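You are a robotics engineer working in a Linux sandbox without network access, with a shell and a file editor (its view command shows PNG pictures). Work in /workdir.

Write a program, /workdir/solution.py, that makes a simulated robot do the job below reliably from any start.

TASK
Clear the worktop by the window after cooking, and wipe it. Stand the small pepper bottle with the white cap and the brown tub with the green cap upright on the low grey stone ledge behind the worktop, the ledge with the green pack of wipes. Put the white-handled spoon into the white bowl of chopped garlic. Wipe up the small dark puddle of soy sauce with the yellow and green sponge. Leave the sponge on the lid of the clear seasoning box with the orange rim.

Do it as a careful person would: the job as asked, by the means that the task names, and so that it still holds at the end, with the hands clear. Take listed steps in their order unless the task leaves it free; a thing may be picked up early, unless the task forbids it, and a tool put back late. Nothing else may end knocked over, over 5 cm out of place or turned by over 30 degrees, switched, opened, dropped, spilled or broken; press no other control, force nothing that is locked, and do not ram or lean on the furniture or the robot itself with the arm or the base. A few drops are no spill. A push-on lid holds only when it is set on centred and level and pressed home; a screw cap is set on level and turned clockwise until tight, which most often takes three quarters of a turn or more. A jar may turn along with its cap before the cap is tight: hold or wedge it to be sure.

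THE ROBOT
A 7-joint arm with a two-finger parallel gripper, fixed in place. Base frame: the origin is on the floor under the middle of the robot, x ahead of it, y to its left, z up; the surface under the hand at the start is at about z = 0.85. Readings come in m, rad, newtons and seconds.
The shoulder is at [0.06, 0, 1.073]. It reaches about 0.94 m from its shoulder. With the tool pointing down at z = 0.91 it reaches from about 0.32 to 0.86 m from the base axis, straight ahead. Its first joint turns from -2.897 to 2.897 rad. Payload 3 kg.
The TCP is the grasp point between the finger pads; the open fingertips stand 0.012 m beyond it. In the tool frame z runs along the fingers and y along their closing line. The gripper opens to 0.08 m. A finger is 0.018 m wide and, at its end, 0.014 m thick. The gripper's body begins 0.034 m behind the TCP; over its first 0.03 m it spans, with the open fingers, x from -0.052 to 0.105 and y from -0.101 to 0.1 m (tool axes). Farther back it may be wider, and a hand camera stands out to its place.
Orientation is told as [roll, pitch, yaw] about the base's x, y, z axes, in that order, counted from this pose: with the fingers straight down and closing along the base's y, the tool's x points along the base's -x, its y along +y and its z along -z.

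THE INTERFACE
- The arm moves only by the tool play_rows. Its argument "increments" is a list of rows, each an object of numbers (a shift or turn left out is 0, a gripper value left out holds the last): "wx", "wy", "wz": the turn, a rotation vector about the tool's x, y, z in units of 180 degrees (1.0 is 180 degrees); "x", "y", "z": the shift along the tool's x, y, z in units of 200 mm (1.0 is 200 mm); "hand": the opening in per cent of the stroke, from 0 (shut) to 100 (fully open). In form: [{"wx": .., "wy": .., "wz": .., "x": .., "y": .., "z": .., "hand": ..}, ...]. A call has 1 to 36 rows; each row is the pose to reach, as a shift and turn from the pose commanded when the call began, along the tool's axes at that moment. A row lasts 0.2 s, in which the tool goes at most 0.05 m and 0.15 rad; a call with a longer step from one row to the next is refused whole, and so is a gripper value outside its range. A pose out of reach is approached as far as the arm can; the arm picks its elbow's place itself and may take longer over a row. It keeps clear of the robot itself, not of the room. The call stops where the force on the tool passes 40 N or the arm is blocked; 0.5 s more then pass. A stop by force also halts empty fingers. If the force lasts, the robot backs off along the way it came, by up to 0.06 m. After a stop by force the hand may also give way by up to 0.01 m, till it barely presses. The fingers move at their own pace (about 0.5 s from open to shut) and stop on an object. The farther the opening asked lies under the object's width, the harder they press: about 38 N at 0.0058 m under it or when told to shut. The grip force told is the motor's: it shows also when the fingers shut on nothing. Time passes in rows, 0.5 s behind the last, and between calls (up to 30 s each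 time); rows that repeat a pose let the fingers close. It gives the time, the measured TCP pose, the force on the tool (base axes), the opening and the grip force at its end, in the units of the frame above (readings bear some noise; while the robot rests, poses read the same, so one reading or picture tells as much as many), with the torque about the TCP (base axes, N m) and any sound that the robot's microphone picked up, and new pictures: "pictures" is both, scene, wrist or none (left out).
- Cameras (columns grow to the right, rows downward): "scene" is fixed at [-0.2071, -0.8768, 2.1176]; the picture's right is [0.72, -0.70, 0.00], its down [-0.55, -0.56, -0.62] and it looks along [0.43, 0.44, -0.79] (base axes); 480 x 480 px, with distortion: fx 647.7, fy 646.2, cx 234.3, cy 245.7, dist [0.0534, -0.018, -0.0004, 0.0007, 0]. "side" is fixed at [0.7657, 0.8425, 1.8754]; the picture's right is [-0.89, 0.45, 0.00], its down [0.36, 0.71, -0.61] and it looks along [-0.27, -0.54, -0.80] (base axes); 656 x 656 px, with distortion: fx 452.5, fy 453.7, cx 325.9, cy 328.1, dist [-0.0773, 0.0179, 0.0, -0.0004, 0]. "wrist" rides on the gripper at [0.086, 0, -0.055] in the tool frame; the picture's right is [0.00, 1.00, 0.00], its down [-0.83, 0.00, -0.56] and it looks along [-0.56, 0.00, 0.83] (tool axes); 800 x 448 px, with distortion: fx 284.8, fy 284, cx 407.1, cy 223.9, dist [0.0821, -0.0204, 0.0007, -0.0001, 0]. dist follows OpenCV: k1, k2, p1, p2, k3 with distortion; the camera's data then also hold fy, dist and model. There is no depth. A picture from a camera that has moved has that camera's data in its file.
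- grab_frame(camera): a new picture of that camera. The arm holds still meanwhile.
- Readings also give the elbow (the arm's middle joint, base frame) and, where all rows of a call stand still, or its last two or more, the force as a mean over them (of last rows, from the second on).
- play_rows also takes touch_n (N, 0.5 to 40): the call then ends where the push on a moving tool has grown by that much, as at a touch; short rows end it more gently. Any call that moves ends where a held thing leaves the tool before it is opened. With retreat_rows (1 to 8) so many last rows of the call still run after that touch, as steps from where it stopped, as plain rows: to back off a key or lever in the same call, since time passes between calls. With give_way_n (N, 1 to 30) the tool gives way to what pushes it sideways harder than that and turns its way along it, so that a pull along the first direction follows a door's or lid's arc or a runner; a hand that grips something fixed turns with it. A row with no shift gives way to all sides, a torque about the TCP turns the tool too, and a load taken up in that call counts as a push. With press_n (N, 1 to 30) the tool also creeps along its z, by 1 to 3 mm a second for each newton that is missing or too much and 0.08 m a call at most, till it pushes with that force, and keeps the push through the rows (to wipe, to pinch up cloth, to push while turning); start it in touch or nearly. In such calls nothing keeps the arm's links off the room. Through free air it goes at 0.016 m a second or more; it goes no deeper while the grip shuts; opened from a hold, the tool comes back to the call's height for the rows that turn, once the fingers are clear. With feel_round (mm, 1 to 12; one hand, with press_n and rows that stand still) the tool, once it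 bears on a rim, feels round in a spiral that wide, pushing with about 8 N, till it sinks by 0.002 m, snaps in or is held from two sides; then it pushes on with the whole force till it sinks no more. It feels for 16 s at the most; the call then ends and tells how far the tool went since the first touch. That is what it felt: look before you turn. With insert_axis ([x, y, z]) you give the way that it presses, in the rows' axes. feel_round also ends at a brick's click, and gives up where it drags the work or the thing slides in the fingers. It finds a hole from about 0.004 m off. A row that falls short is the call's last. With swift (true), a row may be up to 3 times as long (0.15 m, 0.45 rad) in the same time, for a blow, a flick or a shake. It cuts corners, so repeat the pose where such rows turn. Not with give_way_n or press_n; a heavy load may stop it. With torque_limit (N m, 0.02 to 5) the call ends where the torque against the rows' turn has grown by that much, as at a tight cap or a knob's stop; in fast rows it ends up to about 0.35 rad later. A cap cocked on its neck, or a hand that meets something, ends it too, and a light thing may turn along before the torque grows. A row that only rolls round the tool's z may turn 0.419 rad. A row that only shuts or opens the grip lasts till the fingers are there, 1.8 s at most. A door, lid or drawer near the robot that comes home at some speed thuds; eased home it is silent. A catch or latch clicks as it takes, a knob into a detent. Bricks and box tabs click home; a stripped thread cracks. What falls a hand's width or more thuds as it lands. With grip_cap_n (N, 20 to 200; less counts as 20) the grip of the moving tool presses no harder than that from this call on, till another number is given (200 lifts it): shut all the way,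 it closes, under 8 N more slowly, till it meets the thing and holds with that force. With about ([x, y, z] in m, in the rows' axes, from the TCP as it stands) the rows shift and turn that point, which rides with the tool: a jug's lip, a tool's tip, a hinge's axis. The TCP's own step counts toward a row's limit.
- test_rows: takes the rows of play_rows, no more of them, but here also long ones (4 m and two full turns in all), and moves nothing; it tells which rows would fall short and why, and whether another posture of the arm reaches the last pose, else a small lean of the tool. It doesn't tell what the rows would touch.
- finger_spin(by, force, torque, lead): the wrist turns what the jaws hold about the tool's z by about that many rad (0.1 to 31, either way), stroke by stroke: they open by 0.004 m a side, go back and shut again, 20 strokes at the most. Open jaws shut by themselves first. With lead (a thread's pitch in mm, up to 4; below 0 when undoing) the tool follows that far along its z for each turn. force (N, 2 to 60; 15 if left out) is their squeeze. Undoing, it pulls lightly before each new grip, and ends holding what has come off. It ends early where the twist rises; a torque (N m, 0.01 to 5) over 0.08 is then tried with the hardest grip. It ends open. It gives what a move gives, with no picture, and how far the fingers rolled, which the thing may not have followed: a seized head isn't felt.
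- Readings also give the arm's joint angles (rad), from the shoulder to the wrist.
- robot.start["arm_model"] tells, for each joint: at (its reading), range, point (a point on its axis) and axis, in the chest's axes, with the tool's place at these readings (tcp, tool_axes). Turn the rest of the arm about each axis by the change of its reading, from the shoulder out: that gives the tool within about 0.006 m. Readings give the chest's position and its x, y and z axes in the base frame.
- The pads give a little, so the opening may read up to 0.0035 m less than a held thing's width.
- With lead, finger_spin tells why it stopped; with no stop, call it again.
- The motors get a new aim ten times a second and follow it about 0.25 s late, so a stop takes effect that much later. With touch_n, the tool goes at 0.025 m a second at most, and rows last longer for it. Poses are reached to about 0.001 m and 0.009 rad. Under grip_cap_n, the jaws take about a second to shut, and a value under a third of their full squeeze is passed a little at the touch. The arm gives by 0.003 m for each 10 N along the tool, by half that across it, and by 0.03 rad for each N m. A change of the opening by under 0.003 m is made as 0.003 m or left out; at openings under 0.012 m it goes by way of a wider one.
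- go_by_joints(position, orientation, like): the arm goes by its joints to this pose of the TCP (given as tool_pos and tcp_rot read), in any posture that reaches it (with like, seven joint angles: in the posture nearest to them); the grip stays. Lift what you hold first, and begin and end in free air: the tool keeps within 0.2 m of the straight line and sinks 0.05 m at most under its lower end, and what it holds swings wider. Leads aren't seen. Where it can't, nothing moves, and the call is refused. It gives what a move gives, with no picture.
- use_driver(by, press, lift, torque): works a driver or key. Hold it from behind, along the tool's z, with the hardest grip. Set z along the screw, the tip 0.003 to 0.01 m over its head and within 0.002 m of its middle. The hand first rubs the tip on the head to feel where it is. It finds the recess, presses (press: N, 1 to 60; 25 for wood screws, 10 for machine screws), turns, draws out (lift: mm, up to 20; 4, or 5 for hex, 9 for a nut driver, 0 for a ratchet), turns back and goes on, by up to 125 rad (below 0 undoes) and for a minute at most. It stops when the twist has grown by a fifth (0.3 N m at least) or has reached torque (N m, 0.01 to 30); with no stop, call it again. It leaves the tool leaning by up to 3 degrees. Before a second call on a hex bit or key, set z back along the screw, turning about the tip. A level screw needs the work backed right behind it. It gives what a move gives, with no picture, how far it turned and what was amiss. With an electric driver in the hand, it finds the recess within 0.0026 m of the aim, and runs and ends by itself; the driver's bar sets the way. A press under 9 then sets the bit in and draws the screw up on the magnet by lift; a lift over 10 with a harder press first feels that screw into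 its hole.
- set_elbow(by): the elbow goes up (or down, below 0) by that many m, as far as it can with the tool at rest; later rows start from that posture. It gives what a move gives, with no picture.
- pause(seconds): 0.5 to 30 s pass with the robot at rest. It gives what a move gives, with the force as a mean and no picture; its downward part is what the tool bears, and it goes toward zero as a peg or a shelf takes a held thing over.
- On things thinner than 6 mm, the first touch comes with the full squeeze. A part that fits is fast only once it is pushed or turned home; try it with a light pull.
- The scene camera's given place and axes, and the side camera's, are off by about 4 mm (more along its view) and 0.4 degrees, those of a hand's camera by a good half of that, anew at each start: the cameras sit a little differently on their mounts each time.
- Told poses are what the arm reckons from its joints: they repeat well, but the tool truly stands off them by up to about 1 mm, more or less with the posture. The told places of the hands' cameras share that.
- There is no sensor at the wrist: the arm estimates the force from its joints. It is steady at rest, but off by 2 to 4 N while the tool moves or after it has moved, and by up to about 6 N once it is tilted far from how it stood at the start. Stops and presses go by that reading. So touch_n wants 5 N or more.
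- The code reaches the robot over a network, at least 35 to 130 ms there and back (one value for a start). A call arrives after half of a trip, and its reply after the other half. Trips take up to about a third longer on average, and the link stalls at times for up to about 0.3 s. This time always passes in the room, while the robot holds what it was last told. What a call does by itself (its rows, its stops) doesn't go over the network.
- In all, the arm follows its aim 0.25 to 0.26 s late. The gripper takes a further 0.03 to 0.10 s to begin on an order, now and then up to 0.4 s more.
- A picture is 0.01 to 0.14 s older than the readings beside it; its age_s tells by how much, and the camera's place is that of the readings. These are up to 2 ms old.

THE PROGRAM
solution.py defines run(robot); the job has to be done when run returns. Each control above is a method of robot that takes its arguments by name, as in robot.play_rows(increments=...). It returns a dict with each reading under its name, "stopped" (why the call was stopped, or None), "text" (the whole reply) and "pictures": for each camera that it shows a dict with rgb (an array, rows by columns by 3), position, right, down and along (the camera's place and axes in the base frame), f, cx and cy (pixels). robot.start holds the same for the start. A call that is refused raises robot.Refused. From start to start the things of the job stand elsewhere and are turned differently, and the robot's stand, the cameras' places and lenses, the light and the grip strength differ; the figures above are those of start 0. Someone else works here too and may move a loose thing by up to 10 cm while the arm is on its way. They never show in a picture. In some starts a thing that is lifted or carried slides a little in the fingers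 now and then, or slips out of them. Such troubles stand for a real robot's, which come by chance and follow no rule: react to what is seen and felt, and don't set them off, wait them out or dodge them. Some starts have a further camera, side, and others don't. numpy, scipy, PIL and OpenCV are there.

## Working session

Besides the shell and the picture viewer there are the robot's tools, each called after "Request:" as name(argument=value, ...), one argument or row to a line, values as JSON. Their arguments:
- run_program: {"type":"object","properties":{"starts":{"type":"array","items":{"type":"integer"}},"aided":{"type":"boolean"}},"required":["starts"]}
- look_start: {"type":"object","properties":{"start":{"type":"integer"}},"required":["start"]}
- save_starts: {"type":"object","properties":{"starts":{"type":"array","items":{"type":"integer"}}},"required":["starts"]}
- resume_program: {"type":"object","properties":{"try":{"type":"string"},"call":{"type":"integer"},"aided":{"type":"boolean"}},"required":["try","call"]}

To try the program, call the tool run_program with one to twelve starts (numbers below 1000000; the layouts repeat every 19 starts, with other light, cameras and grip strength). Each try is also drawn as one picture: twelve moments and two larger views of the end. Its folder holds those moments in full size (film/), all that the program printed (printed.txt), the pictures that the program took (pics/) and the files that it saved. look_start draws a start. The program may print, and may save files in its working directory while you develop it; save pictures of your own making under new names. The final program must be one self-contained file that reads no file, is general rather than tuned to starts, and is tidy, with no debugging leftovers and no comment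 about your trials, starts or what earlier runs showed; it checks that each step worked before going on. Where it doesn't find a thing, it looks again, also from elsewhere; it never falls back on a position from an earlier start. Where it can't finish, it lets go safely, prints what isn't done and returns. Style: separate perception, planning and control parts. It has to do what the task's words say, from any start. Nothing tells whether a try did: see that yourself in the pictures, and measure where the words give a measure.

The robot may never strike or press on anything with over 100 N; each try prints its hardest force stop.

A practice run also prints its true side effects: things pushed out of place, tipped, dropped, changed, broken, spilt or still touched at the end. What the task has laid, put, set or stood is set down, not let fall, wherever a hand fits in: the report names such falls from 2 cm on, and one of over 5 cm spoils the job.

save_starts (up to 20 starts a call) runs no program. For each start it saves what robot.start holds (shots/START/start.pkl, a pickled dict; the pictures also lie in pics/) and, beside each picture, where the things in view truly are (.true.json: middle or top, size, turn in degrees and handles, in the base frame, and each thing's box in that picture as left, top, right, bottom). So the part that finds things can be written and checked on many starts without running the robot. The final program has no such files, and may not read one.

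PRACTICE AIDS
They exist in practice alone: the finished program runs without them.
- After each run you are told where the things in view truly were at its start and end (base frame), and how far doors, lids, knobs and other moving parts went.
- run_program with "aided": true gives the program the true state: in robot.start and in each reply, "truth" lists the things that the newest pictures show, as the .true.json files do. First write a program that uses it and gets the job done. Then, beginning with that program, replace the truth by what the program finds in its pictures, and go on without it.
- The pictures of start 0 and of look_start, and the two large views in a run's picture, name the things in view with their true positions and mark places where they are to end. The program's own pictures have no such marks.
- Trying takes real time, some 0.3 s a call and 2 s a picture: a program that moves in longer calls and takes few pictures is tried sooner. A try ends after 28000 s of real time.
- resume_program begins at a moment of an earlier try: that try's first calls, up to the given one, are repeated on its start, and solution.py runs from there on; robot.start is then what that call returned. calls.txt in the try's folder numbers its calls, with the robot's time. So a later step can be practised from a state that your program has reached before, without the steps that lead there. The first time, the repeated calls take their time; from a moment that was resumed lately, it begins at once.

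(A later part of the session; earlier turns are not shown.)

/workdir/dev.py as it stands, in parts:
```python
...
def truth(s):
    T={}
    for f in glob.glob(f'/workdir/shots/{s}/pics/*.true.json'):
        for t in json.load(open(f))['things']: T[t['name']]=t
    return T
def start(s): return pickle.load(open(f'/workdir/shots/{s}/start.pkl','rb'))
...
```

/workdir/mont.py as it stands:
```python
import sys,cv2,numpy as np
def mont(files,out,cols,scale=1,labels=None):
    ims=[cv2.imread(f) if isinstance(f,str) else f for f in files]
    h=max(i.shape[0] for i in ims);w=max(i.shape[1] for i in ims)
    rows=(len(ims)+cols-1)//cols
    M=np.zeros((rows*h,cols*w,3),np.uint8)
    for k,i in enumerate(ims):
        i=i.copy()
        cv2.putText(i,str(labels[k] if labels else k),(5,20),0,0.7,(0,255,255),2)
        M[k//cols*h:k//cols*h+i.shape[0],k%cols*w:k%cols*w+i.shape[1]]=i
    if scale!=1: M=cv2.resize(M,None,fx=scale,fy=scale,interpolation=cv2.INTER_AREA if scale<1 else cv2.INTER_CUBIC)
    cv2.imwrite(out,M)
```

```bash
cd /workdir; cat > armlib.py <<'E'
import numpy as np
from scipy.spatial.transform import Rotation as Rot
TOOL_DOWN=np.diag([-1.,1.,-1.])
def frame(yaw,pitch=0.,roll=0.):
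    return Rot.from_euler('xyz',[roll,pitch,yaw]).as_matrix()@TOOL_DOWN
class Arm:
    def __init__(s,robot):
        s.r=robot; s.last=robot.start; s.truth={}
        s.note(robot.start)
    def note(s,rep):
        s.last=rep
        for t in rep.get('truth',[]) or []: s.truth[t['name']]=t
        return rep
    @property
    def pos(s): return np.array(s.last['tool_pos'],float)
    @property
    def rot(s):
        r,p,y=s.last['tcp_rot']; return frame(y,p,r)
    def rows(s,poses,hand=None):
        p0,R0=s.pos,s.rot; out=[]
        for p,R in poses:
            d=R0.T@(np.array(p)-p0)/0.2; w=Rot.from_matrix(R0.T@R).as_rotvec()/np.pi
            row=dict(x=float(d[0]),y=float(d[1]),z=float(d[2]),wx=float(w[0]),wy=float(w[1]),wz=float(w[2]))
            if hand is not None: row['hand']=float(hand)
            out.append(row)
        return out
    def path(s,targets,step=0.04,turn=0.13):
        p0,R0=s.pos,s.rot; out=[]
        for p,R in targets:
            p=np.array(p,float); R=R0 if R is None else R
            w=Rot.from_matrix(R0.T@R).as_rotvec()
            n=max(1,int(np.ceil(max(np.linalg.norm(p-p0)/step,np.linalg.norm(w)/turn))))
            for k in range(1,n+1): out.append((p0+(p-p0)*k/n,R0@Rot.from_rotvec(w*k/n).as_matrix()))
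            p0,R0=p,R
        return out
    def go(s,*targets,step=0.04,turn=0.13,hand=None,pictures=None,**kw):
        poses=s.path(targets,step,turn)
        while poses:
            n=len(poses) if len(poses)<=36 else 20
            part,poses=poses[:n],poses[n:]
            if pictures and not poses: kw['pictures']=pictures
            rep=s.note(s.r.play_rows(increments=s.rows(part,hand),**kw))
            if rep['stopped']: print('STOP',rep['stopped']); break
        return rep
    def grip(s,hand,n=3,**kw):
        return s.note(s.r.play_rows(increments=[dict(hand=float(hand))]*n,**kw))
    def look(s,cam='wrist'):
        return s.note(s.r.grab_frame(camera=cam))['pictures'][cam]
E
cat armlib.py > solution.py; cat >> solution.py <<'E'
def run(robot):
    import os,time,sys
    print(os.getcwd(),os.listdir('.'),sys.version)
    a=Arm(robot)
    print(type(robot.start['truth']), list(a.truth))
    b=a.truth['seasoning box top']; h=np.radians(b['yaw']+90); o=np.array(b['top'][:2])
    K=lambda u,v,z: np.array([o[0]+u*np.cos(h)-v*np.sin(h),o[1]+u*np.sin(h)+v*np.cos(h),z])
    T={k:dict(v) for k,v in a.truth.items()}
    t0=time.time()
    for u,v,z in [(0.05,0.25,1.22),(0.05,0.0,1.22),(-0.02,-0.25,1.22),(-0.06,-0.55,1.22)]:
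        r=a.go((K(u,v,z),frame(h)),pictures='wrist'); print(r['text'],time.time()-t0)
    for n,top in [('sponge',0.882),('white bowl',0.918),('white pepper bottle',0.956),('white-handled spoon',0.95),('chicken powder tub',0.943)]:
        c=np.array(a.truth[n]['centre']); 
        for d in (0.2,0.1):
            r=a.go(([c[0],c[1],top+d],frame(h)),pictures='wrist')
        print(n,r['tool_pos'],c,r['joint angles'],time.time()-t0)
        a.go(([c[0],c[1],1.1],frame(h)))
    a.look('scene')
E
```

```text
(no output)
```

Request:
run_program(
  starts=[0,8],
  aided=true,
)

```text
start 0: the program ran to its end; ended at 31 s after 20 calls; force stops 0; side effects: sponge was laid on the spill, not wiped over it; picture: runs/003_start0/film.png
truly, at the start (base frame, m): white pepper bottle middle [0.45, -0.131, 0.903], turned -42.0 degrees; stone ledge top [0.74, 0.23, 0.885], turned -90.0 degrees; chicken powder tub middle [0.411, 0.188, 0.895], turned 97.0 degrees; white-handled spoon middle [0.448, 0.044, 0.934], turned 91.0 degrees; white bowl middle [0.442, -0.291, 0.884], turned -80.0 degrees; sponge middle [0.377, -0.697, 0.866]; seasoning box top top [0.436, 0.006, 0.932], turned -90.0 degrees; lid middle [0.411, 0.188, 0.935], turned 97.0 degrees; wipes pack lid middle [0.622, 0.146, 0.951], turned to -0.0 degrees (shut 0.0, open 150.0); wipes lid frame middle [0.622, 0.147, 0.947], turned -90.0 degrees; seasoning box lid middle [0.436, 0.006, 0.93], turned to -0.0 degrees (shut 0.0, open 105.0); seasoning box clasp middle [0.534, 0.006, 0.935], turned to 88.0 degrees (shut 0.0, open 90.0); kitchen wipes pack middle [0.62, 0.147, 0.915]; pepper cup middle [0.393, 0.036, 0.889], turned -90.0 degrees; stock cup middle [0.472, 0.036, 0.889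], turned -90.0 degrees; little plastic spoon middle [0.431, 0.006, 0.886], turned -142.0 degrees
truly, at the end (base frame, m): white pepper bottle middle [0.45, -0.131, 0.903], turned -42.0 degrees; stone ledge top [0.74, 0.23, 0.885], turned -90.0 degrees; chicken powder tub middle [0.411, 0.188, 0.895], turned 97.0 degrees; white-handled spoon middle [0.448, 0.044, 0.934], turned 91.0 degrees; white bowl middle [0.442, -0.291, 0.884], turned -80.0 degrees; sponge middle [0.377, -0.697, 0.866]; seasoning box top top [0.436, 0.006, 0.932], turned -90.0 degrees; lid middle [0.411, 0.188, 0.935], turned 97.0 degrees; seasoning box lid middle [0.436, 0.006, 0.93], turned to -0.0 degrees (shut 0.0, open 105.0); wipes pack lid middle [0.622, 0.146, 0.951], turned to -0.0 degrees (shut 0.0, open 150.0); wipes lid frame middle [0.622, 0.147, 0.947], turned -90.0 degrees; pepper cup middle [0.393, 0.036, 0.889], turned -90.0 degrees; stock cup middle [0.472, 0.036, 0.889], turned -90.0 degrees; seasoning box clasp middle [0.534, 0.006, 0.935], turned to 88.0 degrees (shut 0.0, open 90.0); kitchen wipes pack middle [0.62, 0.147, 0.915]; little plastic spoon middle [0.431, 0.006, 0.886], turned -142.0 degrees
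truly, parts that move: wipes pack lid turns from 0 (shut) to 150 (open) degrees: -0 at the start, -0 to -0 on the way, -0 at the end; seasoning box lid turns from 0 (shut) to 105 (open) degrees: -0 at the start, -0 to -0 on the way, -0 at the end; seasoning box clasp turns from 0 (shut) to 90 (open) degrees: 88 at the start, 88 to 88 on the way, 88 at the end; light switch rocker turns from -7 (shut) to 7 (open) degrees: 7 at the start, 7 to 7 on the way, 7 at the end
pos: [0.4863, 0.2565, 1.2201]
tcp_rot: [-0.002, 0.002, 0.0]
contact_force: [2.8, 1.3, -0.7]
wrist_torque: [-0.13, 0.37, -0.06]
grip_width: 0.0799
grip_force: 0.0
joint angles: [0.473, -0.199, 0.061, 1.909, 0.012, 1.433, 0.532]
elbow: [0.0741, 0.0129, 1.399]
joints allow a turn about the tool's z of: [1.571, -4.189]
chest position: [-0.0001, -0.0001, 1.073]
chest axes: [[1.0, 0.0, 0.0], [0.0, 1.0, -0.0001], [0.0, 0.0001, 1.0]] 2.9431145191192627
t: 3.2
tool_pos: [0.4861, 0.005, 1.2196]
tcp_rot: [0.003, 0.0, 0.001]
contact_force: [1.1, 0.5, 0.1]
wrist_torque: [0.03, 0.33, -0.1]
grip_width: 0.0799
grip_force: 0.0
joint angles: [0.279, -0.431, -0.216, 2.121, -0.087, 1.443, 0.093]
elbow: [0.0079, -0.033, 1.3941]
joints allow a turn about the tool's z of: [2.094, -4.712]
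chest position: [-0.0001, -0.0001, 1.073]
chest axes: [[1.0, 0.0, 0.0], [0.0, 1.0, 0.0], [0.0, 0.0, 1.0]] 5.657398223876953
t: 5.2
tool_pos: [0.4149, -0.2436, 1.22]
tcp_rot: [0.003, 0.0, 0.001]
contact_force: [3.1, 2.2, 0.9]
wrist_torque: [-0.14, 0.5, -0.15]
grip_width: 0.0799
grip_force: 0.1
joint angles: [0.147, -0.506, -0.585, 2.098, -0.269, 1.484, -0.354]
elbow: [-0.0249, -0.0589, 1.3831]
joints allow a turn about the tool's z of: [2.618, -4.014]
chest position: [-0.0001, -0.0001, 1.073]
chest axes: [[1.0, 0.0, 0.0], [0.0, 1.0, 0.0], [0.0, 0.0, 1.0]] 8.214603185653687
t: 7.5
tool_pos: [0.3761, -0.5442, 1.2215]
tcp_rot: [-0.003, 0.0, -0.002]
contact_force: [-0.1, 1.0, 0.1]
wrist_torque: [0.08, 0.05, -0.08]
grip_width: 0.0799
grip_force: 0.0
joint angles: [-0.229, 0.391, -1.049, 1.367, 0.335, 1.569, -1.241]
elbow: [0.1981, -0.1061, 1.3489]
joints allow a turn about the tool's z of: [3.665, -2.443]
chest position: [-0.0002, -0.0, 1.073]
chest axes: [[1.0, -0.0001, 0.0001], [0.0001, 1.0, -0.0002], [-0.0001, 0.0002, 1.0]] 11.62401533126831
sponge [0.3756, -0.6978, 0.9819] [ 0.377 -0.697  0.866] [-0.703, 0.981, -0.824, 1.033, 0.672, 1.37, -1.407] 16.75994300842285
white bowl [0.4425, -0.2909, 1.0172] [ 0.442 -0.291  0.884] [0.269, -0.213, -0.902, 2.365, -0.204, 0.923, -0.503] 24.50071096420288
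white pepper bottle [0.4499, -0.1307, 1.0558] [ 0.45  -0.131  0.903] [0.276, -0.469, -0.564, 2.519, -0.283, 1.045, -0.096] 31.335185289382935
white-handled spoon [0.4485, 0.0435, 1.0501] [0.448 0.044 0.934] [0.408, -0.473, -0.286, 2.588, -0.147, 1.019, 0.23] 38.2090847492218
chicken powder tub [0.4108, 0.1877, 1.0435] [0.411 0.188 0.895] [0.529, -0.426, -0.037, 2.585, -0.017, 0.981, 0.51] 44.262219190597534

start 8: the program ran to its end; ended at 30 s after 20 calls; force stops 0; side effects: sponge was laid on the spill, not wiped over it; picture: runs/003_start8/film.png
truly, at the start (base frame, m): white pepper bottle middle [0.375, 0.368, 0.903], turned -168.0 degrees; stone ledge top [0.325, 0.792, 0.885], turned -45.0 degrees; chicken powder tub middle [0.144, 0.547, 0.895], turned -134.0 degrees; white-handled spoon middle [0.233, 0.433, 0.94], turned 24.0 degrees; white bowl middle [0.452, 0.209, 0.884], turned -116.0 degrees; sponge middle [0.741, -0.095, 0.866]; seasoning box top top [0.268, 0.419, 0.932], turned -45.0 degrees; lid middle [0.144, 0.547, 0.935], turned -134.0 degrees; seasoning box lid middle [0.268, 0.419, 0.93], turned to -0.0 degrees (shut 0.0, open 105.0); pepper cup middle [0.217, 0.409, 0.889], turned -45.0 degrees; salt cup middle [0.261, 0.365, 0.889], turned -45.0 degrees; little plastic spoon middle [0.265, 0.415, 0.886], turned -97.0 degrees; seasoning box middle [0.27, 0.421, 0.889], turned -45.0 degrees; stock cup middle [0.273, 0.465, 0.889], turned -45.0 degrees; seasoning box clasp middle [0.338, 0.488, 0.935], turned to 88.0 degrees (shut 0.0, open 90.0); lid middle [0.375, 0.368, 0.951], turned -168.0 degrees
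truly, at the end (base frame, m): white pepper bottle middle [0.375, 0.368, 0.903], turned -168.0 degrees; stone ledge top [0.325, 0.792, 0.885], turned -45.0 degrees; chicken powder tub middle [0.144, 0.547, 0.895], turned -134.0 degrees; white-handled spoon middle [0.233, 0.433, 0.94], turned 24.0 degrees; white bowl middle [0.452, 0.209, 0.884], turned -116.0 degrees; sponge middle [0.741, -0.095, 0.866]; seasoning box top top [0.268, 0.419, 0.932], turned -45.0 degrees; lid middle [0.144, 0.547, 0.935], turned -134.0 degrees; wipes pack lid middle [0.301, 0.649, 0.951], turned to -0.0 degrees (shut 0.0, open 150.0); wipes lid frame middle [0.3, 0.65, 0.947], turned -45.0 degrees; seasoning box lid middle [0.268, 0.419, 0.93], turned to -0.0 degrees (shut 0.0, open 105.0); seasoning box clasp middle [0.338, 0.488, 0.935], turned to 88.0 degrees (shut 0.0, open 90.0); kitchen wipes pack middle [0.299, 0.648, 0.915]; stock cup middle [0.273, 0.465, 0.889], turned -45.0 degrees; pepper cup middle [0.217, 0.409, 0.889], turned -45.0 degrees; little plastic spoon middle [0.265, 0.415, 0.886], turned -97.0 degrees
truly, parts that move: seasoning box lid turns from 0 (shut) to 105 (open) degrees: -0 at the start, -0 to -0 on the way, -0 at the end; seasoning box clasp turns from 0 (shut) to 90 (open) degrees: 88 at the start, 88 to 88 on the way, 88 at the end; wipes pack lid turns from 0 (shut) to 150 (open) degrees: -0 at the start, -0 to -0 on the way, -0 at the end; light switch rocker turns from -7 (shut) to 7 (open) degrees: 7 at the start, 7 to 7 on the way, 7 at the end
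ning box clasp']
t: 2.0
tool_pos: [0.1259, 0.6311, 1.22]
tcp_rot: [-0.002, 0.002, 0.789]
contact_force: [-0.2, -1.3, -0.4]
wrist_torque: [0.16, -0.04, -0.08]
grip_width: 0.0801
grip_force: 0.1
joint angles: [1.089, 0.283, 0.464, 1.344, -0.126, 1.545, 0.752]
elbow: [0.101, 0.158, 1.3559]
joints allow a turn about the tool's z of: [1.396, -4.538]
chest position: [-0.0001, -0.0002, 1.073]
chest axes: [[1.0, 0.0, 0.0001], [0.0, 1.0, 0.0002], [-0.0001, -0.0002, 1.0]] 3.673523426055908
t: 4.1
tool_pos: [0.3032, 0.4537, 1.2195]
tcp_rot: [0.001, -0.004, 0.784]
contact_force: [0.3, 0.0, 0.3]
wrist_torque: [-0.06, 0.24, -0.21]
grip_width: 0.0801
grip_force: 0.1
joint angles: [0.796, -0.157, 0.258, 1.861, 0.042, 1.428, 0.262]
elbow: [0.0659, 0.036, 1.3979]
joints allow a turn about the tool's z of: [1.745, -3.84]
chest position: [-0.0, 0.0, 1.073]
chest axes: [[1.0, 0.0, 0.0], [0.0, 1.0, 0.0], [0.0, 0.0, 1.0]] 6.8531410694122314
t: 6.2
tool_pos: [0.4307, 0.2277, 1.2207]
tcp_rot: [-0.002, -0.002, 0.787]
contact_force: [0.7, 0.2, 0.4]
wrist_torque: [-0.2, -0.1, 0.07]
grip_width: 0.0801
grip_force: 0.0
joint angles: [0.648, -0.394, -0.079, 2.096, -0.031, 1.436, -0.208]
elbow: [0.027, -0.0331, 1.396]
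joints allow a turn about the tool's z of: [2.443, -4.538]
chest position: [0.0001, 0.0, 1.073]
chest axes: [[1.0, 0.0, -0.0001], [0.0, 1.0, 0.0], [0.0001, 0.0, 1.0]] 9.5834219455719
t: 8.5
tool_pos: [0.6132, -0.0133, 1.2197]
tcp_rot: [0.005, 0.004, 0.782]
contact_force: [-0.7, -1.5, -0.3]
wrist_torque: [0.01, 0.01, 0.15]
grip_width: 0.0801
grip_force: 0.0
joint angles: [0.419, -0.024, -0.436, 1.71, -0.009, 1.459, -0.799]
elbow: [0.136, -0.0048, 1.391]
joints allow a turn about the tool's z of: [2.793, -2.793]
chest position: [-0.0001, 0.0, 1.073]
chest axes: [[1.0, 0.0, 0.0001], [0.0, 1.0, 0.0], [-0.0001, 0.0, 1.0]] 12.359482526779175
sponge [0.7402, -0.0945, 0.9817] [ 0.741 -0.095  0.866] [0.236, 0.55, -0.457, 1.585, 0.264, 1.066, -1.079] 16.96872854232788
white bowl [0.4519, 0.2094, 1.018] [0.452 0.209 0.884] [0.677, -0.246, -0.185, 2.484, -0.056, 0.901, -0.255] 23.408443212509155
white pepper bottle [0.3746, 0.3678, 1.0557] [0.375 0.368 0.903] [0.777, -0.173, 0.082, 2.309, 0.023, 1.004, 0.061] 29.937936544418335
white-handled spoon [0.2334, 0.4328, 1.0495] [0.233 0.433 0.94 ] [0.922, -0.223, 0.26, 2.37, 0.066, 0.99, 0.356] 36.42338514328003
chicken powder tub [0.143, 0.548, 1.0426] [0.144 0.547 0.895] [0.991, 0.052, 0.435, 2.087, -0.024, 1.005, 0.651] 43.185622692108154
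```

```bash
cd /workdir; ls runs/003_start0 runs/003_start0/pics | head -70 | tr '\n' ' '; head -c 400 runs/003_start0/printed.txt; head -5 runs/003_start0/calls.txt; python3 -c "
from mont import *
import glob
f=sorted(glob.glob('runs/003_start0/pics/*wrist.png'))
print(f)
mont(f[-14:-6],'v/a.png',2)
mont(f[-6:],'v/b.png',2)
"
```

```text
runs/003_start0: calls.txt film film.png pics printed.txt solution.py  runs/003_start0/pics: 000_scene.json 000_scene.png 000_side.json 000_side.png 000_wrist.json 000_wrist.png 001_wrist.json 001_wrist.png 002_wrist.json 002_wrist.png 003_wrist.json 003_wrist.png 005_wrist.json 005_wrist.png 006_wrist.json 006_wrist.png 007_wrist.json 007_wrist.png 010_wrist.json 010_wrist.png 011_wrist.json 011_wrist.png 014_wrist.json 014_wrist.png 015_wrist.json 015_wrist.png 018_wrist.json 018_wrist.png 019_wrist.json 019_wrist.png 021_wrist.json 021_wrist.png 023_wrist.json 023_wrist.png 025_scene.json 025_scene.png /workdir/runs/003_start0 ['.link', 'solution.py', 'printed.txt', 'pics'] 3.13.15 (main, Aug  5 2026, 12:25:43) [GCC 15.3.0]
<class 'list'> ['white pepper bottle', 'stone ledge', 'chicken powder tub', 'white-handled spoon', 'white bowl', 'sponge', 'seasoning box top', 'lid', 'wipes pack lid', 'wipes lid frame', 'seasoning box lid', 'seasoning box clasp', 'kitchen wipes pack', 'pepper cup', 'stock c1 1.2 s play_rows
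2 3.2 s play_rows
3 5.2 s play_rows
4 7.5 s play_rows
5 10.1 s play_rows
['runs/003_start0/pics/000_wrist.png', 'runs/003_start0/pics/001_wrist.png', 'runs/003_start0/pics/002_wrist.png', 'runs/003_start0/pics/003_wrist.png', 'runs/003_start0/pics/005_wrist.png', 'runs/003_start0/pics/006_wrist.png', 'runs/003_start0/pics/007_wrist.png', 'runs/003_start0/pics/010_wrist.png', 'runs/003_start0/pics/011_wrist.png', 'runs/003_start0/pics/014_wrist.png', 'runs/003_start0/pics/015_wrist.png', 'runs/003_start0/pics/018_wrist.png', 'runs/003_start0/pics/019_wrist.png', 'runs/003_start0/pics/021_wrist.png', 'runs/003_start0/pics/023_wrist.png']
```

View /workdir/v/a.png

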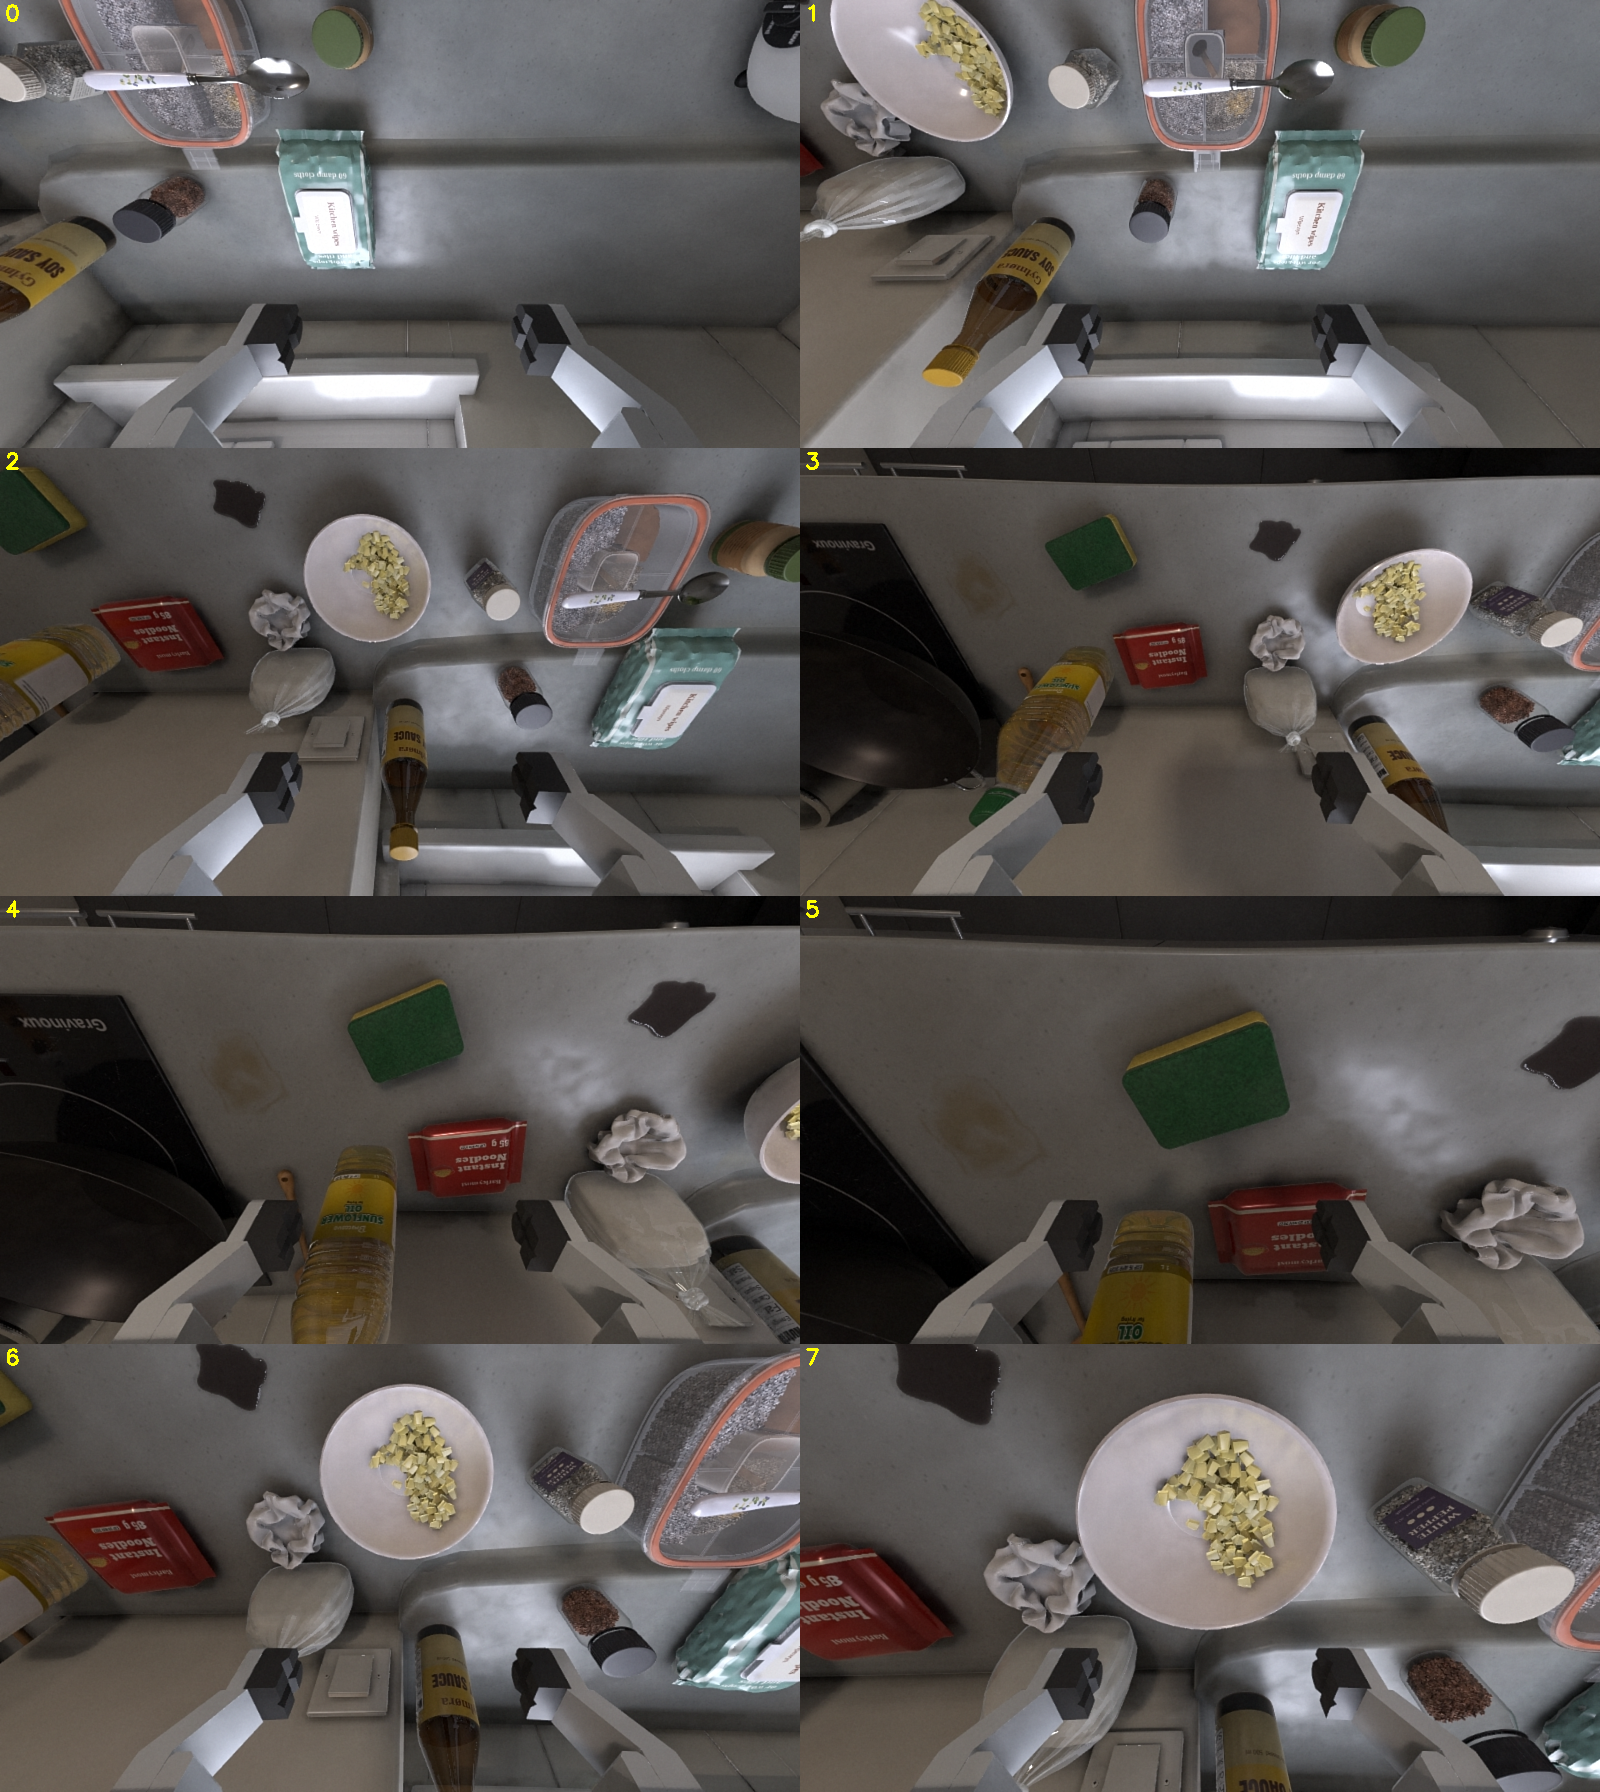

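View /workdir/v/b.png

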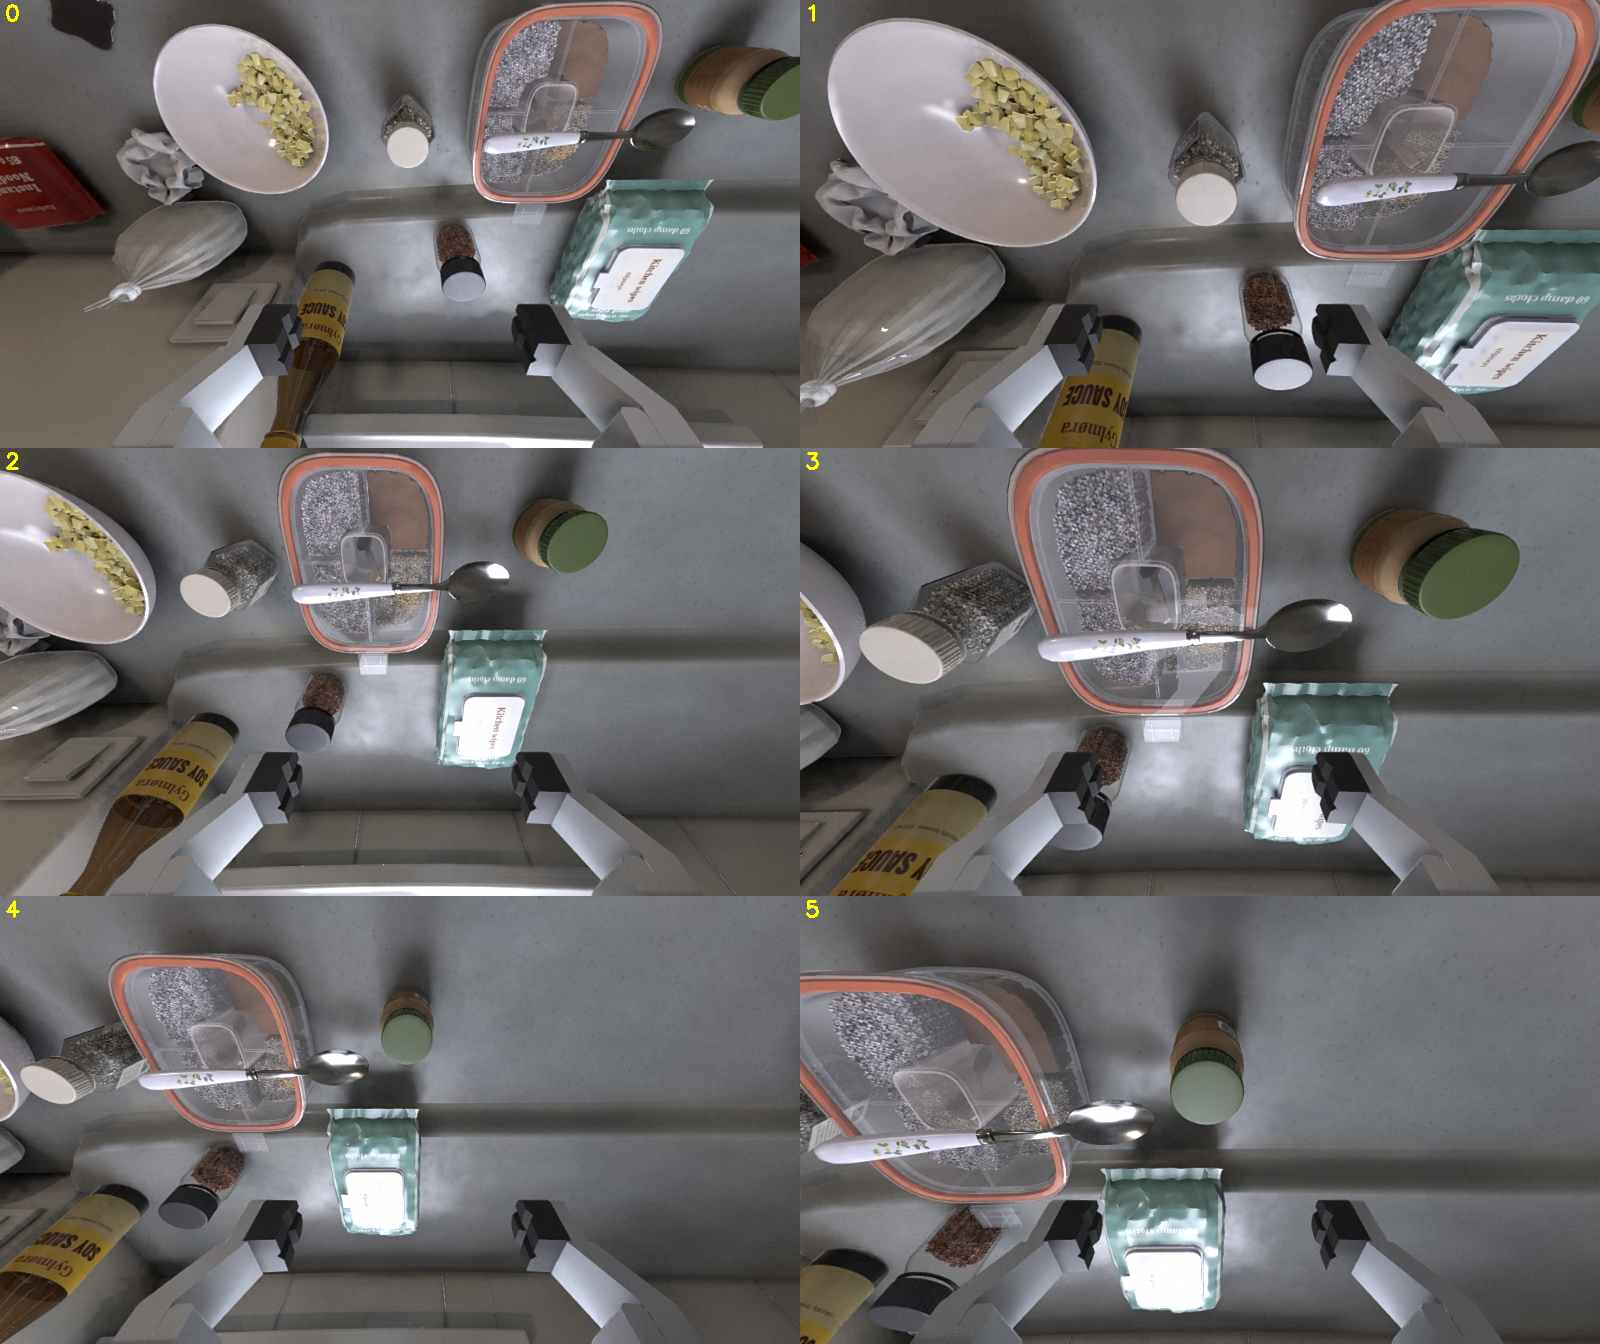

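```bash
cd /workdir; python3 - <<'E'
import json,glob
for f in glob.glob('shots/8/pics/*true.json'):
    for t in json.load(open(f))['things']:
        if t['name']=='lid': print(t)
E
cat armlib.py > solution.py; cat >> solution.py <<'E'
def run(robot):
    a=Arm(robot)
    b=a.truth['seasoning box top']; h=np.radians(b['yaw']+90); o=np.array(b['top'][:2])
    K=lambda u,v,z: np.array([o[0]+u*np.cos(h)-v*np.sin(h),o[1]+u*np.sin(h)+v*np.cos(h),z])
    def st(m):
        r=a.last; print(m,r['t'],r['tool_pos'],'F',r['contact_force'],'w',r['grip_width'],r['grip_force'],r['stopped'],[l for l in r['text'].split('\n') if l.split(':')[0] not in('t','tool_pos','tcp_rot','contact_force','wrist_torque','grip_width','grip_force','joint angles','elbow','chest position','chest axes',"joints allow a turn about the tool's z of")])
    def T(n): 
        t=a.truth[n]; print('   T',n,t.get('centre'),t.get('yaw'),t.get('tilt'),t.get('foot_top_z')); return t
    P=lambda c,z:[c[0],c[1],z]
    for n,zg,spot in [('white pepper bottle',0.934,(0.2,0.27)),('chicken powder tub',0.917,(0.2,0.38))]:
        c=T(n)['centre']; R=frame(h+(np.pi/2 if 'pepper' in n else 0))
        a.go((P(a.pos,1.12),None),(P(c,1.12),R),(P(c,1.04),R),hand=100,pictures='wrist')
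        c=T(n)['centre']
        a.go((P(c,1.04),R),(P(c,zg),R),step=0.02,pictures='wrist'); st('down'); T(n)
        a.grip(0,2); st('shut')
        a.go((P(c,1.07),R),step=0.02,pictures='both'); st('lift'); T(n)
        s=K(*spot,0)
        a.go((P(s,1.07),frame(h)),(P(s,zg+0.035+0.015),frame(h)),step=0.03,pictures='wrist'); st('over'); T(n)
        a.go((P(s,zg+0.035-0.01),None),step=0.004,touch_n=6); st('touch')
        a.grip(100,2,pictures='wrist'); st('open'); T(n)
        a.go((P(s,1.07),None),pictures='wrist'); T(n)
    n='white-handled spoon'
    t=T(n); c=np.array(t['centre']); y=np.radians(t['yaw']); d=np.array([np.cos(y),np.sin(y),0])
    R=frame(y); g=c-0.035*d
    a.go((P(a.pos,1.1),None),(P(g,1.1),R),(P(g,1.02),R),hand=50,pictures='wrist'); t=T(n)
    c=np.array(t['centre']); y=np.radians(t['yaw']); d=np.array([np.cos(y),np.sin(y),0]); R=frame(y); g=c-0.035*d
    a.go((P(g,1.02),R),(P(g,0.947),R),step=0.015,pictures='wrist'); st('down'); T(n)
    a.grip(0,2); st('shut')
    a.go((P(g,1.02),R),step=0.02,pictures='both'); st('lift'); T(n)
    c=np.array(T('white bowl')['centre'])
    yy=h+np.radians(-20); d=np.array([np.cos(yy),np.sin(yy),0]); tilt=np.radians(24)
    R=frame(yy,tilt)
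    tip=c+0.04*d; tip[2]=0.875
    g=tip-0.14*(d*np.cos(tilt)-np.array([0,0,np.sin(tilt)]))+np.array([0,0,0.008])
    a.go((P(g,1.04),R),pictures='wrist'); T(n)
    a.go((g+[0,0,0.02],R),step=0.02,pictures='wrist'); T(n);st('near')
    a.go((g,R),step=0.004,touch_n=6,pictures='wrist'); T(n);st('in')
    a.grip(45,3,pictures='both'); T(n); st('open')
    a.go((P(g,1.1),R),pictures='wrist'); T(n)
    n='sponge'
    t=T(n); c=np.array(t['centre']); k=np.array(t['corners'])[:,:2]; e=max([k[1]-k[0],k[2]-k[1]],key=np.linalg.norm); y=np.arctan2(e[1],e[0])
    y=h+(y-h+np.pi/4)%np.pi-np.pi/4; R=frame(y)
    a.go((P(c,1.1),R),(P(c,0.98),R),hand=100,pictures='wrist'); T(n)
    a.go((P(c,0.873),R),step=0.02); st('down')
    a.grip(55,3,pictures='wrist'); st('shut'); T(n)
    a.go((P(c,0.95),R),step=0.02,pictures='both'); st('lift'); print(a.truth[n])
E
```

```text
{'name': 'lid', 'centre': [0.144, 0.547, 0.935], 'size': [0.047, 0.047, 0.017], 'yaw': -134.0, 'tilt': 0, 'foot_top_z': [0.926, 0.943], 'box': [481, 173, 520, 208]}
{'name': 'lid', 'centre': [0.375, 0.368, 0.951], 'size': [0.039, 0.039, 0.016], 'yaw': -168.0, 'tilt': 0, 'foot_top_z': [0.943, 0.959], 'box': [368, 300, 391, 322]}
{'name': 'lid', 'centre': [0.144, 0.547, 0.935], 'size': [0.047, 0.047, 0.017], 'yaw': -134.0, 'tilt': 0, 'foot_top_z': [0.926, 0.943], 'box': [191, 263, 210, 278]}
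{'name': 'lid', 'centre': [0.375, 0.368, 0.951], 'size': [0.039, 0.039, 0.016], 'yaw': -168.0, 'tilt': 0, 'foot_top_z': [0.943, 0.959], 'box': [284, 295, 300, 309]}
{'name': 'lid', 'centre': [0.144, 0.547, 0.935], 'size': [0.047, 0.047, 0.017], 'yaw': -134.0, 'tilt': 0, 'foot_top_z': [0.926, 0.943], 'box': [122, 183, 138, 195]}
{'name': 'lid', 'centre': [0.375, 0.368, 0.951], 'size': [0.039, 0.039, 0.016], 'yaw': -168.0, 'tilt': 0, 'foot_top_z': [0.943, 0.959], 'box': [198, 208, 212, 220]}
```

Request:
run_program(
  starts=[0],
  aided=true,
)

```text
start 0: the program ran to its end; ended at 63 s after 29 calls; force stops 0; side effects: spoon on the floor; sponge is still touched; spoon was dropped, not set down; sponge was laid on the spill, not wiped over it; white-handled spoon was let fall 83 cm into its place; picture: runs/004_start0/film.png
truly, at the start (base frame, m): white pepper bottle middle [0.45, -0.131, 0.903], turned -42.0 degrees; stone ledge top [0.74, 0.23, 0.885], turned -90.0 degrees; chicken powder tub middle [0.411, 0.188, 0.895], turned 97.0 degrees; white-handled spoon middle [0.448, 0.044, 0.934], turned 91.0 degrees; white bowl middle [0.442, -0.291, 0.884], turned -80.0 degrees; sponge middle [0.377, -0.697, 0.866]; seasoning box top top [0.436, 0.006, 0.932], turned -90.0 degrees; lid middle [0.411, 0.188, 0.935], turned 97.0 degrees; wipes pack lid middle [0.622, 0.146, 0.951], turned to -0.0 degrees (shut 0.0, open 150.0); wipes lid frame middle [0.622, 0.147, 0.947], turned -90.0 degrees; seasoning box lid middle [0.436, 0.006, 0.93], turned to -0.0 degrees (shut 0.0, open 105.0); seasoning box clasp middle [0.534, 0.006, 0.935], turned to 88.0 degrees (shut 0.0, open 90.0); kitchen wipes pack middle [0.62, 0.147, 0.915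]; pepper cup middle [0.393, 0.036, 0.889], turned -90.0 degrees; stock cup middle [0.472, 0.036, 0.889], turned -90.0 degrees; little plastic spoon middle [0.431, 0.006, 0.886], turned -142.0 degrees
truly, at the end (base frame, m): white pepper bottle middle [0.636, 0.275, 0.938], turned -134.0 degrees; stone ledge top [0.74, 0.23, 0.885], turned -90.0 degrees; chicken powder tub middle [0.635, 0.386, 0.93], turned 97.0 degrees; white-handled spoon middle [0.202, -0.264, 0.025], turned 146.0 degrees; white bowl middle [0.442, -0.291, 0.884], turned -80.0 degrees; sponge middle [0.377, -0.697, 0.943]; seasoning box top top [0.436, 0.006, 0.932], turned -90.0 degrees; sunflower oil bottle middle [0.565, -0.75, 0.986], turned -90.0 degrees; noodle packet middle [0.54, -0.62, 0.866], turned -82.0 degrees; lid middle [0.565, -0.75, 1.117], turned -90.0 degrees; crumpled tissue middle [0.509, -0.433, 0.872], its own corners [[0.477, -0.443, 0.854], [0.507, -0.443, 0.853], [0.559, -0.428, 0.851], [0.511, -0.401, 0.864]], 26% lying open; starch bag middle [0.595, -0.422, 0.934], turned -87.0 degrees; wok middle [0.542, -1.103, 0.923], turned -150.0 degrees; light switch rocker middle [0.65, -0.356, 0.967], turned to 7.0 degrees (shut -7.0, open 7.0)
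truly, parts that move: wipes pack lid turns from 0 (shut) to 150 (open) degrees: -0 at the start, -0 to -0 on the way, -0 at the end; seasoning box lid turns from 0 (shut) to 105 (open) degrees: -0 at the start, -0 to -0 on the way, -0 at the end; seasoning box clasp turns from 0 (shut) to 90 (open) degrees: 88 at the start, 88 to 88 on the way, 88 at the end; light switch rocker turns from -7 (shut) to 7 (open) degrees: 7 at the start, 7 to 7 on the way, 7 at the end; narrow cupboard door turns from 0 (shut) to 108 (open) degrees: 0 at the start, 0 to 0 on the way, 0 at the end
 as much as was asked; the commanded pose now lies on the row's line, as far along as the tool got
touch 32.3 [0.6366, 0.386, 0.9598] F [2.8, 0.5, 0.7] w 0.0531 38.5 stopped in row 5: the force on the tool changed by as much as was asked; the commanded pose now lies on the row's line, as far along as the tool got ["stopped in row 5: the force on the tool changed by as much as was asked; the commanded pose now lies on the row's line, as far along as the tool got"]
open 33.6 [0.6363, 0.3861, 0.9594] F [2.0, 0.6, -0.5] w 0.0799 0.0 None ['mean force: [2.04, 0.83, -0.1]']
   T chicken powder tub [0.635, 0.386, 0.93] 97.0 0 [0.885, 0.975]
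   T chicken powder tub [0.635, 0.386, 0.93] 97.0 0 [0.885, 0.975]
   T white-handled spoon [0.448, 0.044, 0.934] 91.0 11 [0.907, 0.961]
   T white-handled spoon [0.448, 0.044, 0.934] 91.0 11 [0.907, 0.961]
down 40.8 [0.4484, 0.0092, 0.9474] F [0.6, 2.5, -1.5] w 0.0399 0.0 None []
   T white-handled spoon [0.448, 0.044, 0.934] 91.0 11 [0.907, 0.961]
shut 42.0 [0.4483, 0.0093, 0.9475] F [0.8, 2.8, -1.4] w 0.0135 37.7 None ['mean force: [0.66, 2.67, -1.35]']
lift 43.5 [0.4481, 0.0086, 1.0196] F [1.6, 1.6, -1.8] w 0.0135 37.9 None []
   T white-handled spoon [0.448, 0.043, 1.006] 91.0 11 [0.979, 1.033]
   T white bowl [0.442, -0.291, 0.884] -80.0 0 [0.85, 0.918]
   T white-handled spoon [0.384, -0.27, 1.013] -20.0 34 [0.947, 1.079]
   T white-handled spoon [0.384, -0.27, 0.934] -20.0 34 [0.867, 1.0]
near 48.8 [0.3594, -0.2605, 0.9598] F [-0.2, 0.5, 0.2] w 0.0135 38.1 None []
   T white-handled spoon [0.385, -0.27, 0.916] -20.0 32 [0.853, 0.978]
in 50.4 [0.36, -0.2607, 0.9403] F [1.2, 0.9, 1.3] w 0.0132 37.7 None []
   T white-handled spoon [0.263, -0.261, 0.708] 142.0 95 [0.603, 0.813]
open 51.8 [0.36, -0.2607, 0.9403] F [1.2, 1.1, 1.0] w 0.0363 0.1 None ['mean force: [1.28, 0.99, 1.02]']
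   T white-handled spoon [0.202, -0.264, 0.026] 146.0 165 [-0.008, 0.06]
   T sponge [0.377, -0.697, 0.866] None None None
   T sponge [0.377, -0.697, 0.866] None None None
down 60.1 [0.3759, -0.6978, 0.8724] F [1.3, 2.0, 0.3] w 0.0799 0.0 None []
shut 61.6 [0.3762, -0.6975, 0.8728] F [1.0, 0.3, 1.3] w 0.0446 5.6 None ['mean force: [0.94, 0.76, 1.0]']
   T sponge [0.376, -0.697, 0.867] None None None
lift 63.0 [0.3765, -0.6972, 0.9494] F [1.6, 2.0, -0.9] w 0.0446 6.1 None []
{'name': 'sponge', 'centre': [0.377, -0.697, 0.943], 'corners': [[0.421, -0.727, 0.93], [0.39, -0.645, 0.93], [0.333, -0.667, 0.93], [0.363, -0.749, 0.93]], 'top_z': 0.959}
```

```bash
cd /workdir; head -c 2500 runs/004_start0/printed.txt | cut -c1-130; python3 -c "
from mont import *
import glob
f=sorted(glob.glob('runs/004_start0/pics/*wrist.png'))
print(len(f))
mont([f[i] for i in (2,3,8,9,14,15,17,18)],'v/a.png',2,0.75)
f=sorted(glob.glob('runs/004_start0/pics/*scene.png'))
mont([cv2.imread(x)[90:400,60:380] for x in f[1:5]],'v/b.png',4,1.3)
"
```

```text
   T white pepper bottle [0.45, -0.131, 0.903] -42.0 0 [0.85, 0.956]
   T white pepper bottle [0.45, -0.131, 0.903] -42.0 0 [0.85, 0.956]
down 6.2 [0.4494, -0.1314, 0.9343] F [1.4, 1.4, -0.2] w 0.0799 0.0 None []
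   T white pepper bottle [0.45, -0.131, 0.903] -42.0 0 [0.85, 0.956]
shut 7.6 [0.4496, -0.1313, 0.9344] F [1.2, 1.0, -1.1] w 0.0432 37.6 None ['mean force: [1.41, 1.12, -0.7]']
lift 9.7 [0.4501, -0.1304, 1.0703] F [0.4, 1.0, -1.0] w 0.0419 38.0 None []
   T white pepper bottle [0.45, -0.13, 1.037] -44.0 0 [0.984, 1.09]
over 13.9 [0.6382, 0.2749, 0.9828] F [0.8, -0.3, -1.6] w 0.0419 38.2 None []
   T white pepper bottle [0.638, 0.275, 0.95] -134.0 0 [0.897, 1.003]
STOP stopped in row 5: the force on the tool changed by as much as was asked; the commanded pose now lies on the row's line, as fa
touch 15.6 [0.6362, 0.2754, 0.971] F [1.8, 0.7, 1.0] w 0.0419 37.7 stopped in row 5: the force on the tool changed by as much as w
open 16.9 [0.6363, 0.2753, 0.971] F [2.4, 0.9, 0.4] w 0.0799 0.1 None ['mean force: [2.3, 0.84, 0.44]']
   T white pepper bottle [0.636, 0.275, 0.938] -134.0 0 [0.885, 0.991]
   T white pepper bottle [0.636, 0.275, 0.938] -134.0 0 [0.885, 0.991]
   T chicken powder tub [0.411, 0.188, 0.895] 97.0 0 [0.85, 0.94]
   T chicken powder tub [0.411, 0.188, 0.895] 97.0 0 [0.85, 0.94]
down 23.4 [0.4114, 0.1884, 0.9175] F [1.2, 2.0, 0.0] w 0.0799 0.1 None []
   T chicken powder tub [0.411, 0.188, 0.895] 97.0 0 [0.85, 0.94]
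shut 25.1 [0.4112, 0.1884, 0.9176] F [1.8, 2.3, -1.1] w 0.0531 37.7 None ['mean force: [1.54, 1.99, -0.87]']
lift 27.3 [0.4116, 0.1877, 1.0693] F [1.0, 0.7, -2.4] w 0.0531 38.0 None []
   T chicken powder tub [0.411, 0.188, 1.047] 97.0 1 [1.001, 1.092]
over 30.7 [0.6364, 0.387, 0.9669] F [-0.2, 0.8, -0.9] w 0.0531 37.8 None []
   T chicken powder tub [0.636, 0.387, 0.944] 97.0 0 [0.899, 0.99]
STOP stopped in row 5: the force on the tool changed by as much as was asked; the commanded pose now lies on the row's line, as fa
touch 32.3 [0.6366, 0.386, 0.9598] F [2.8, 0.5, 0.7] w 0.0531 38.5 stopped in row 5: the force on the tool changed by as much as w
24
```

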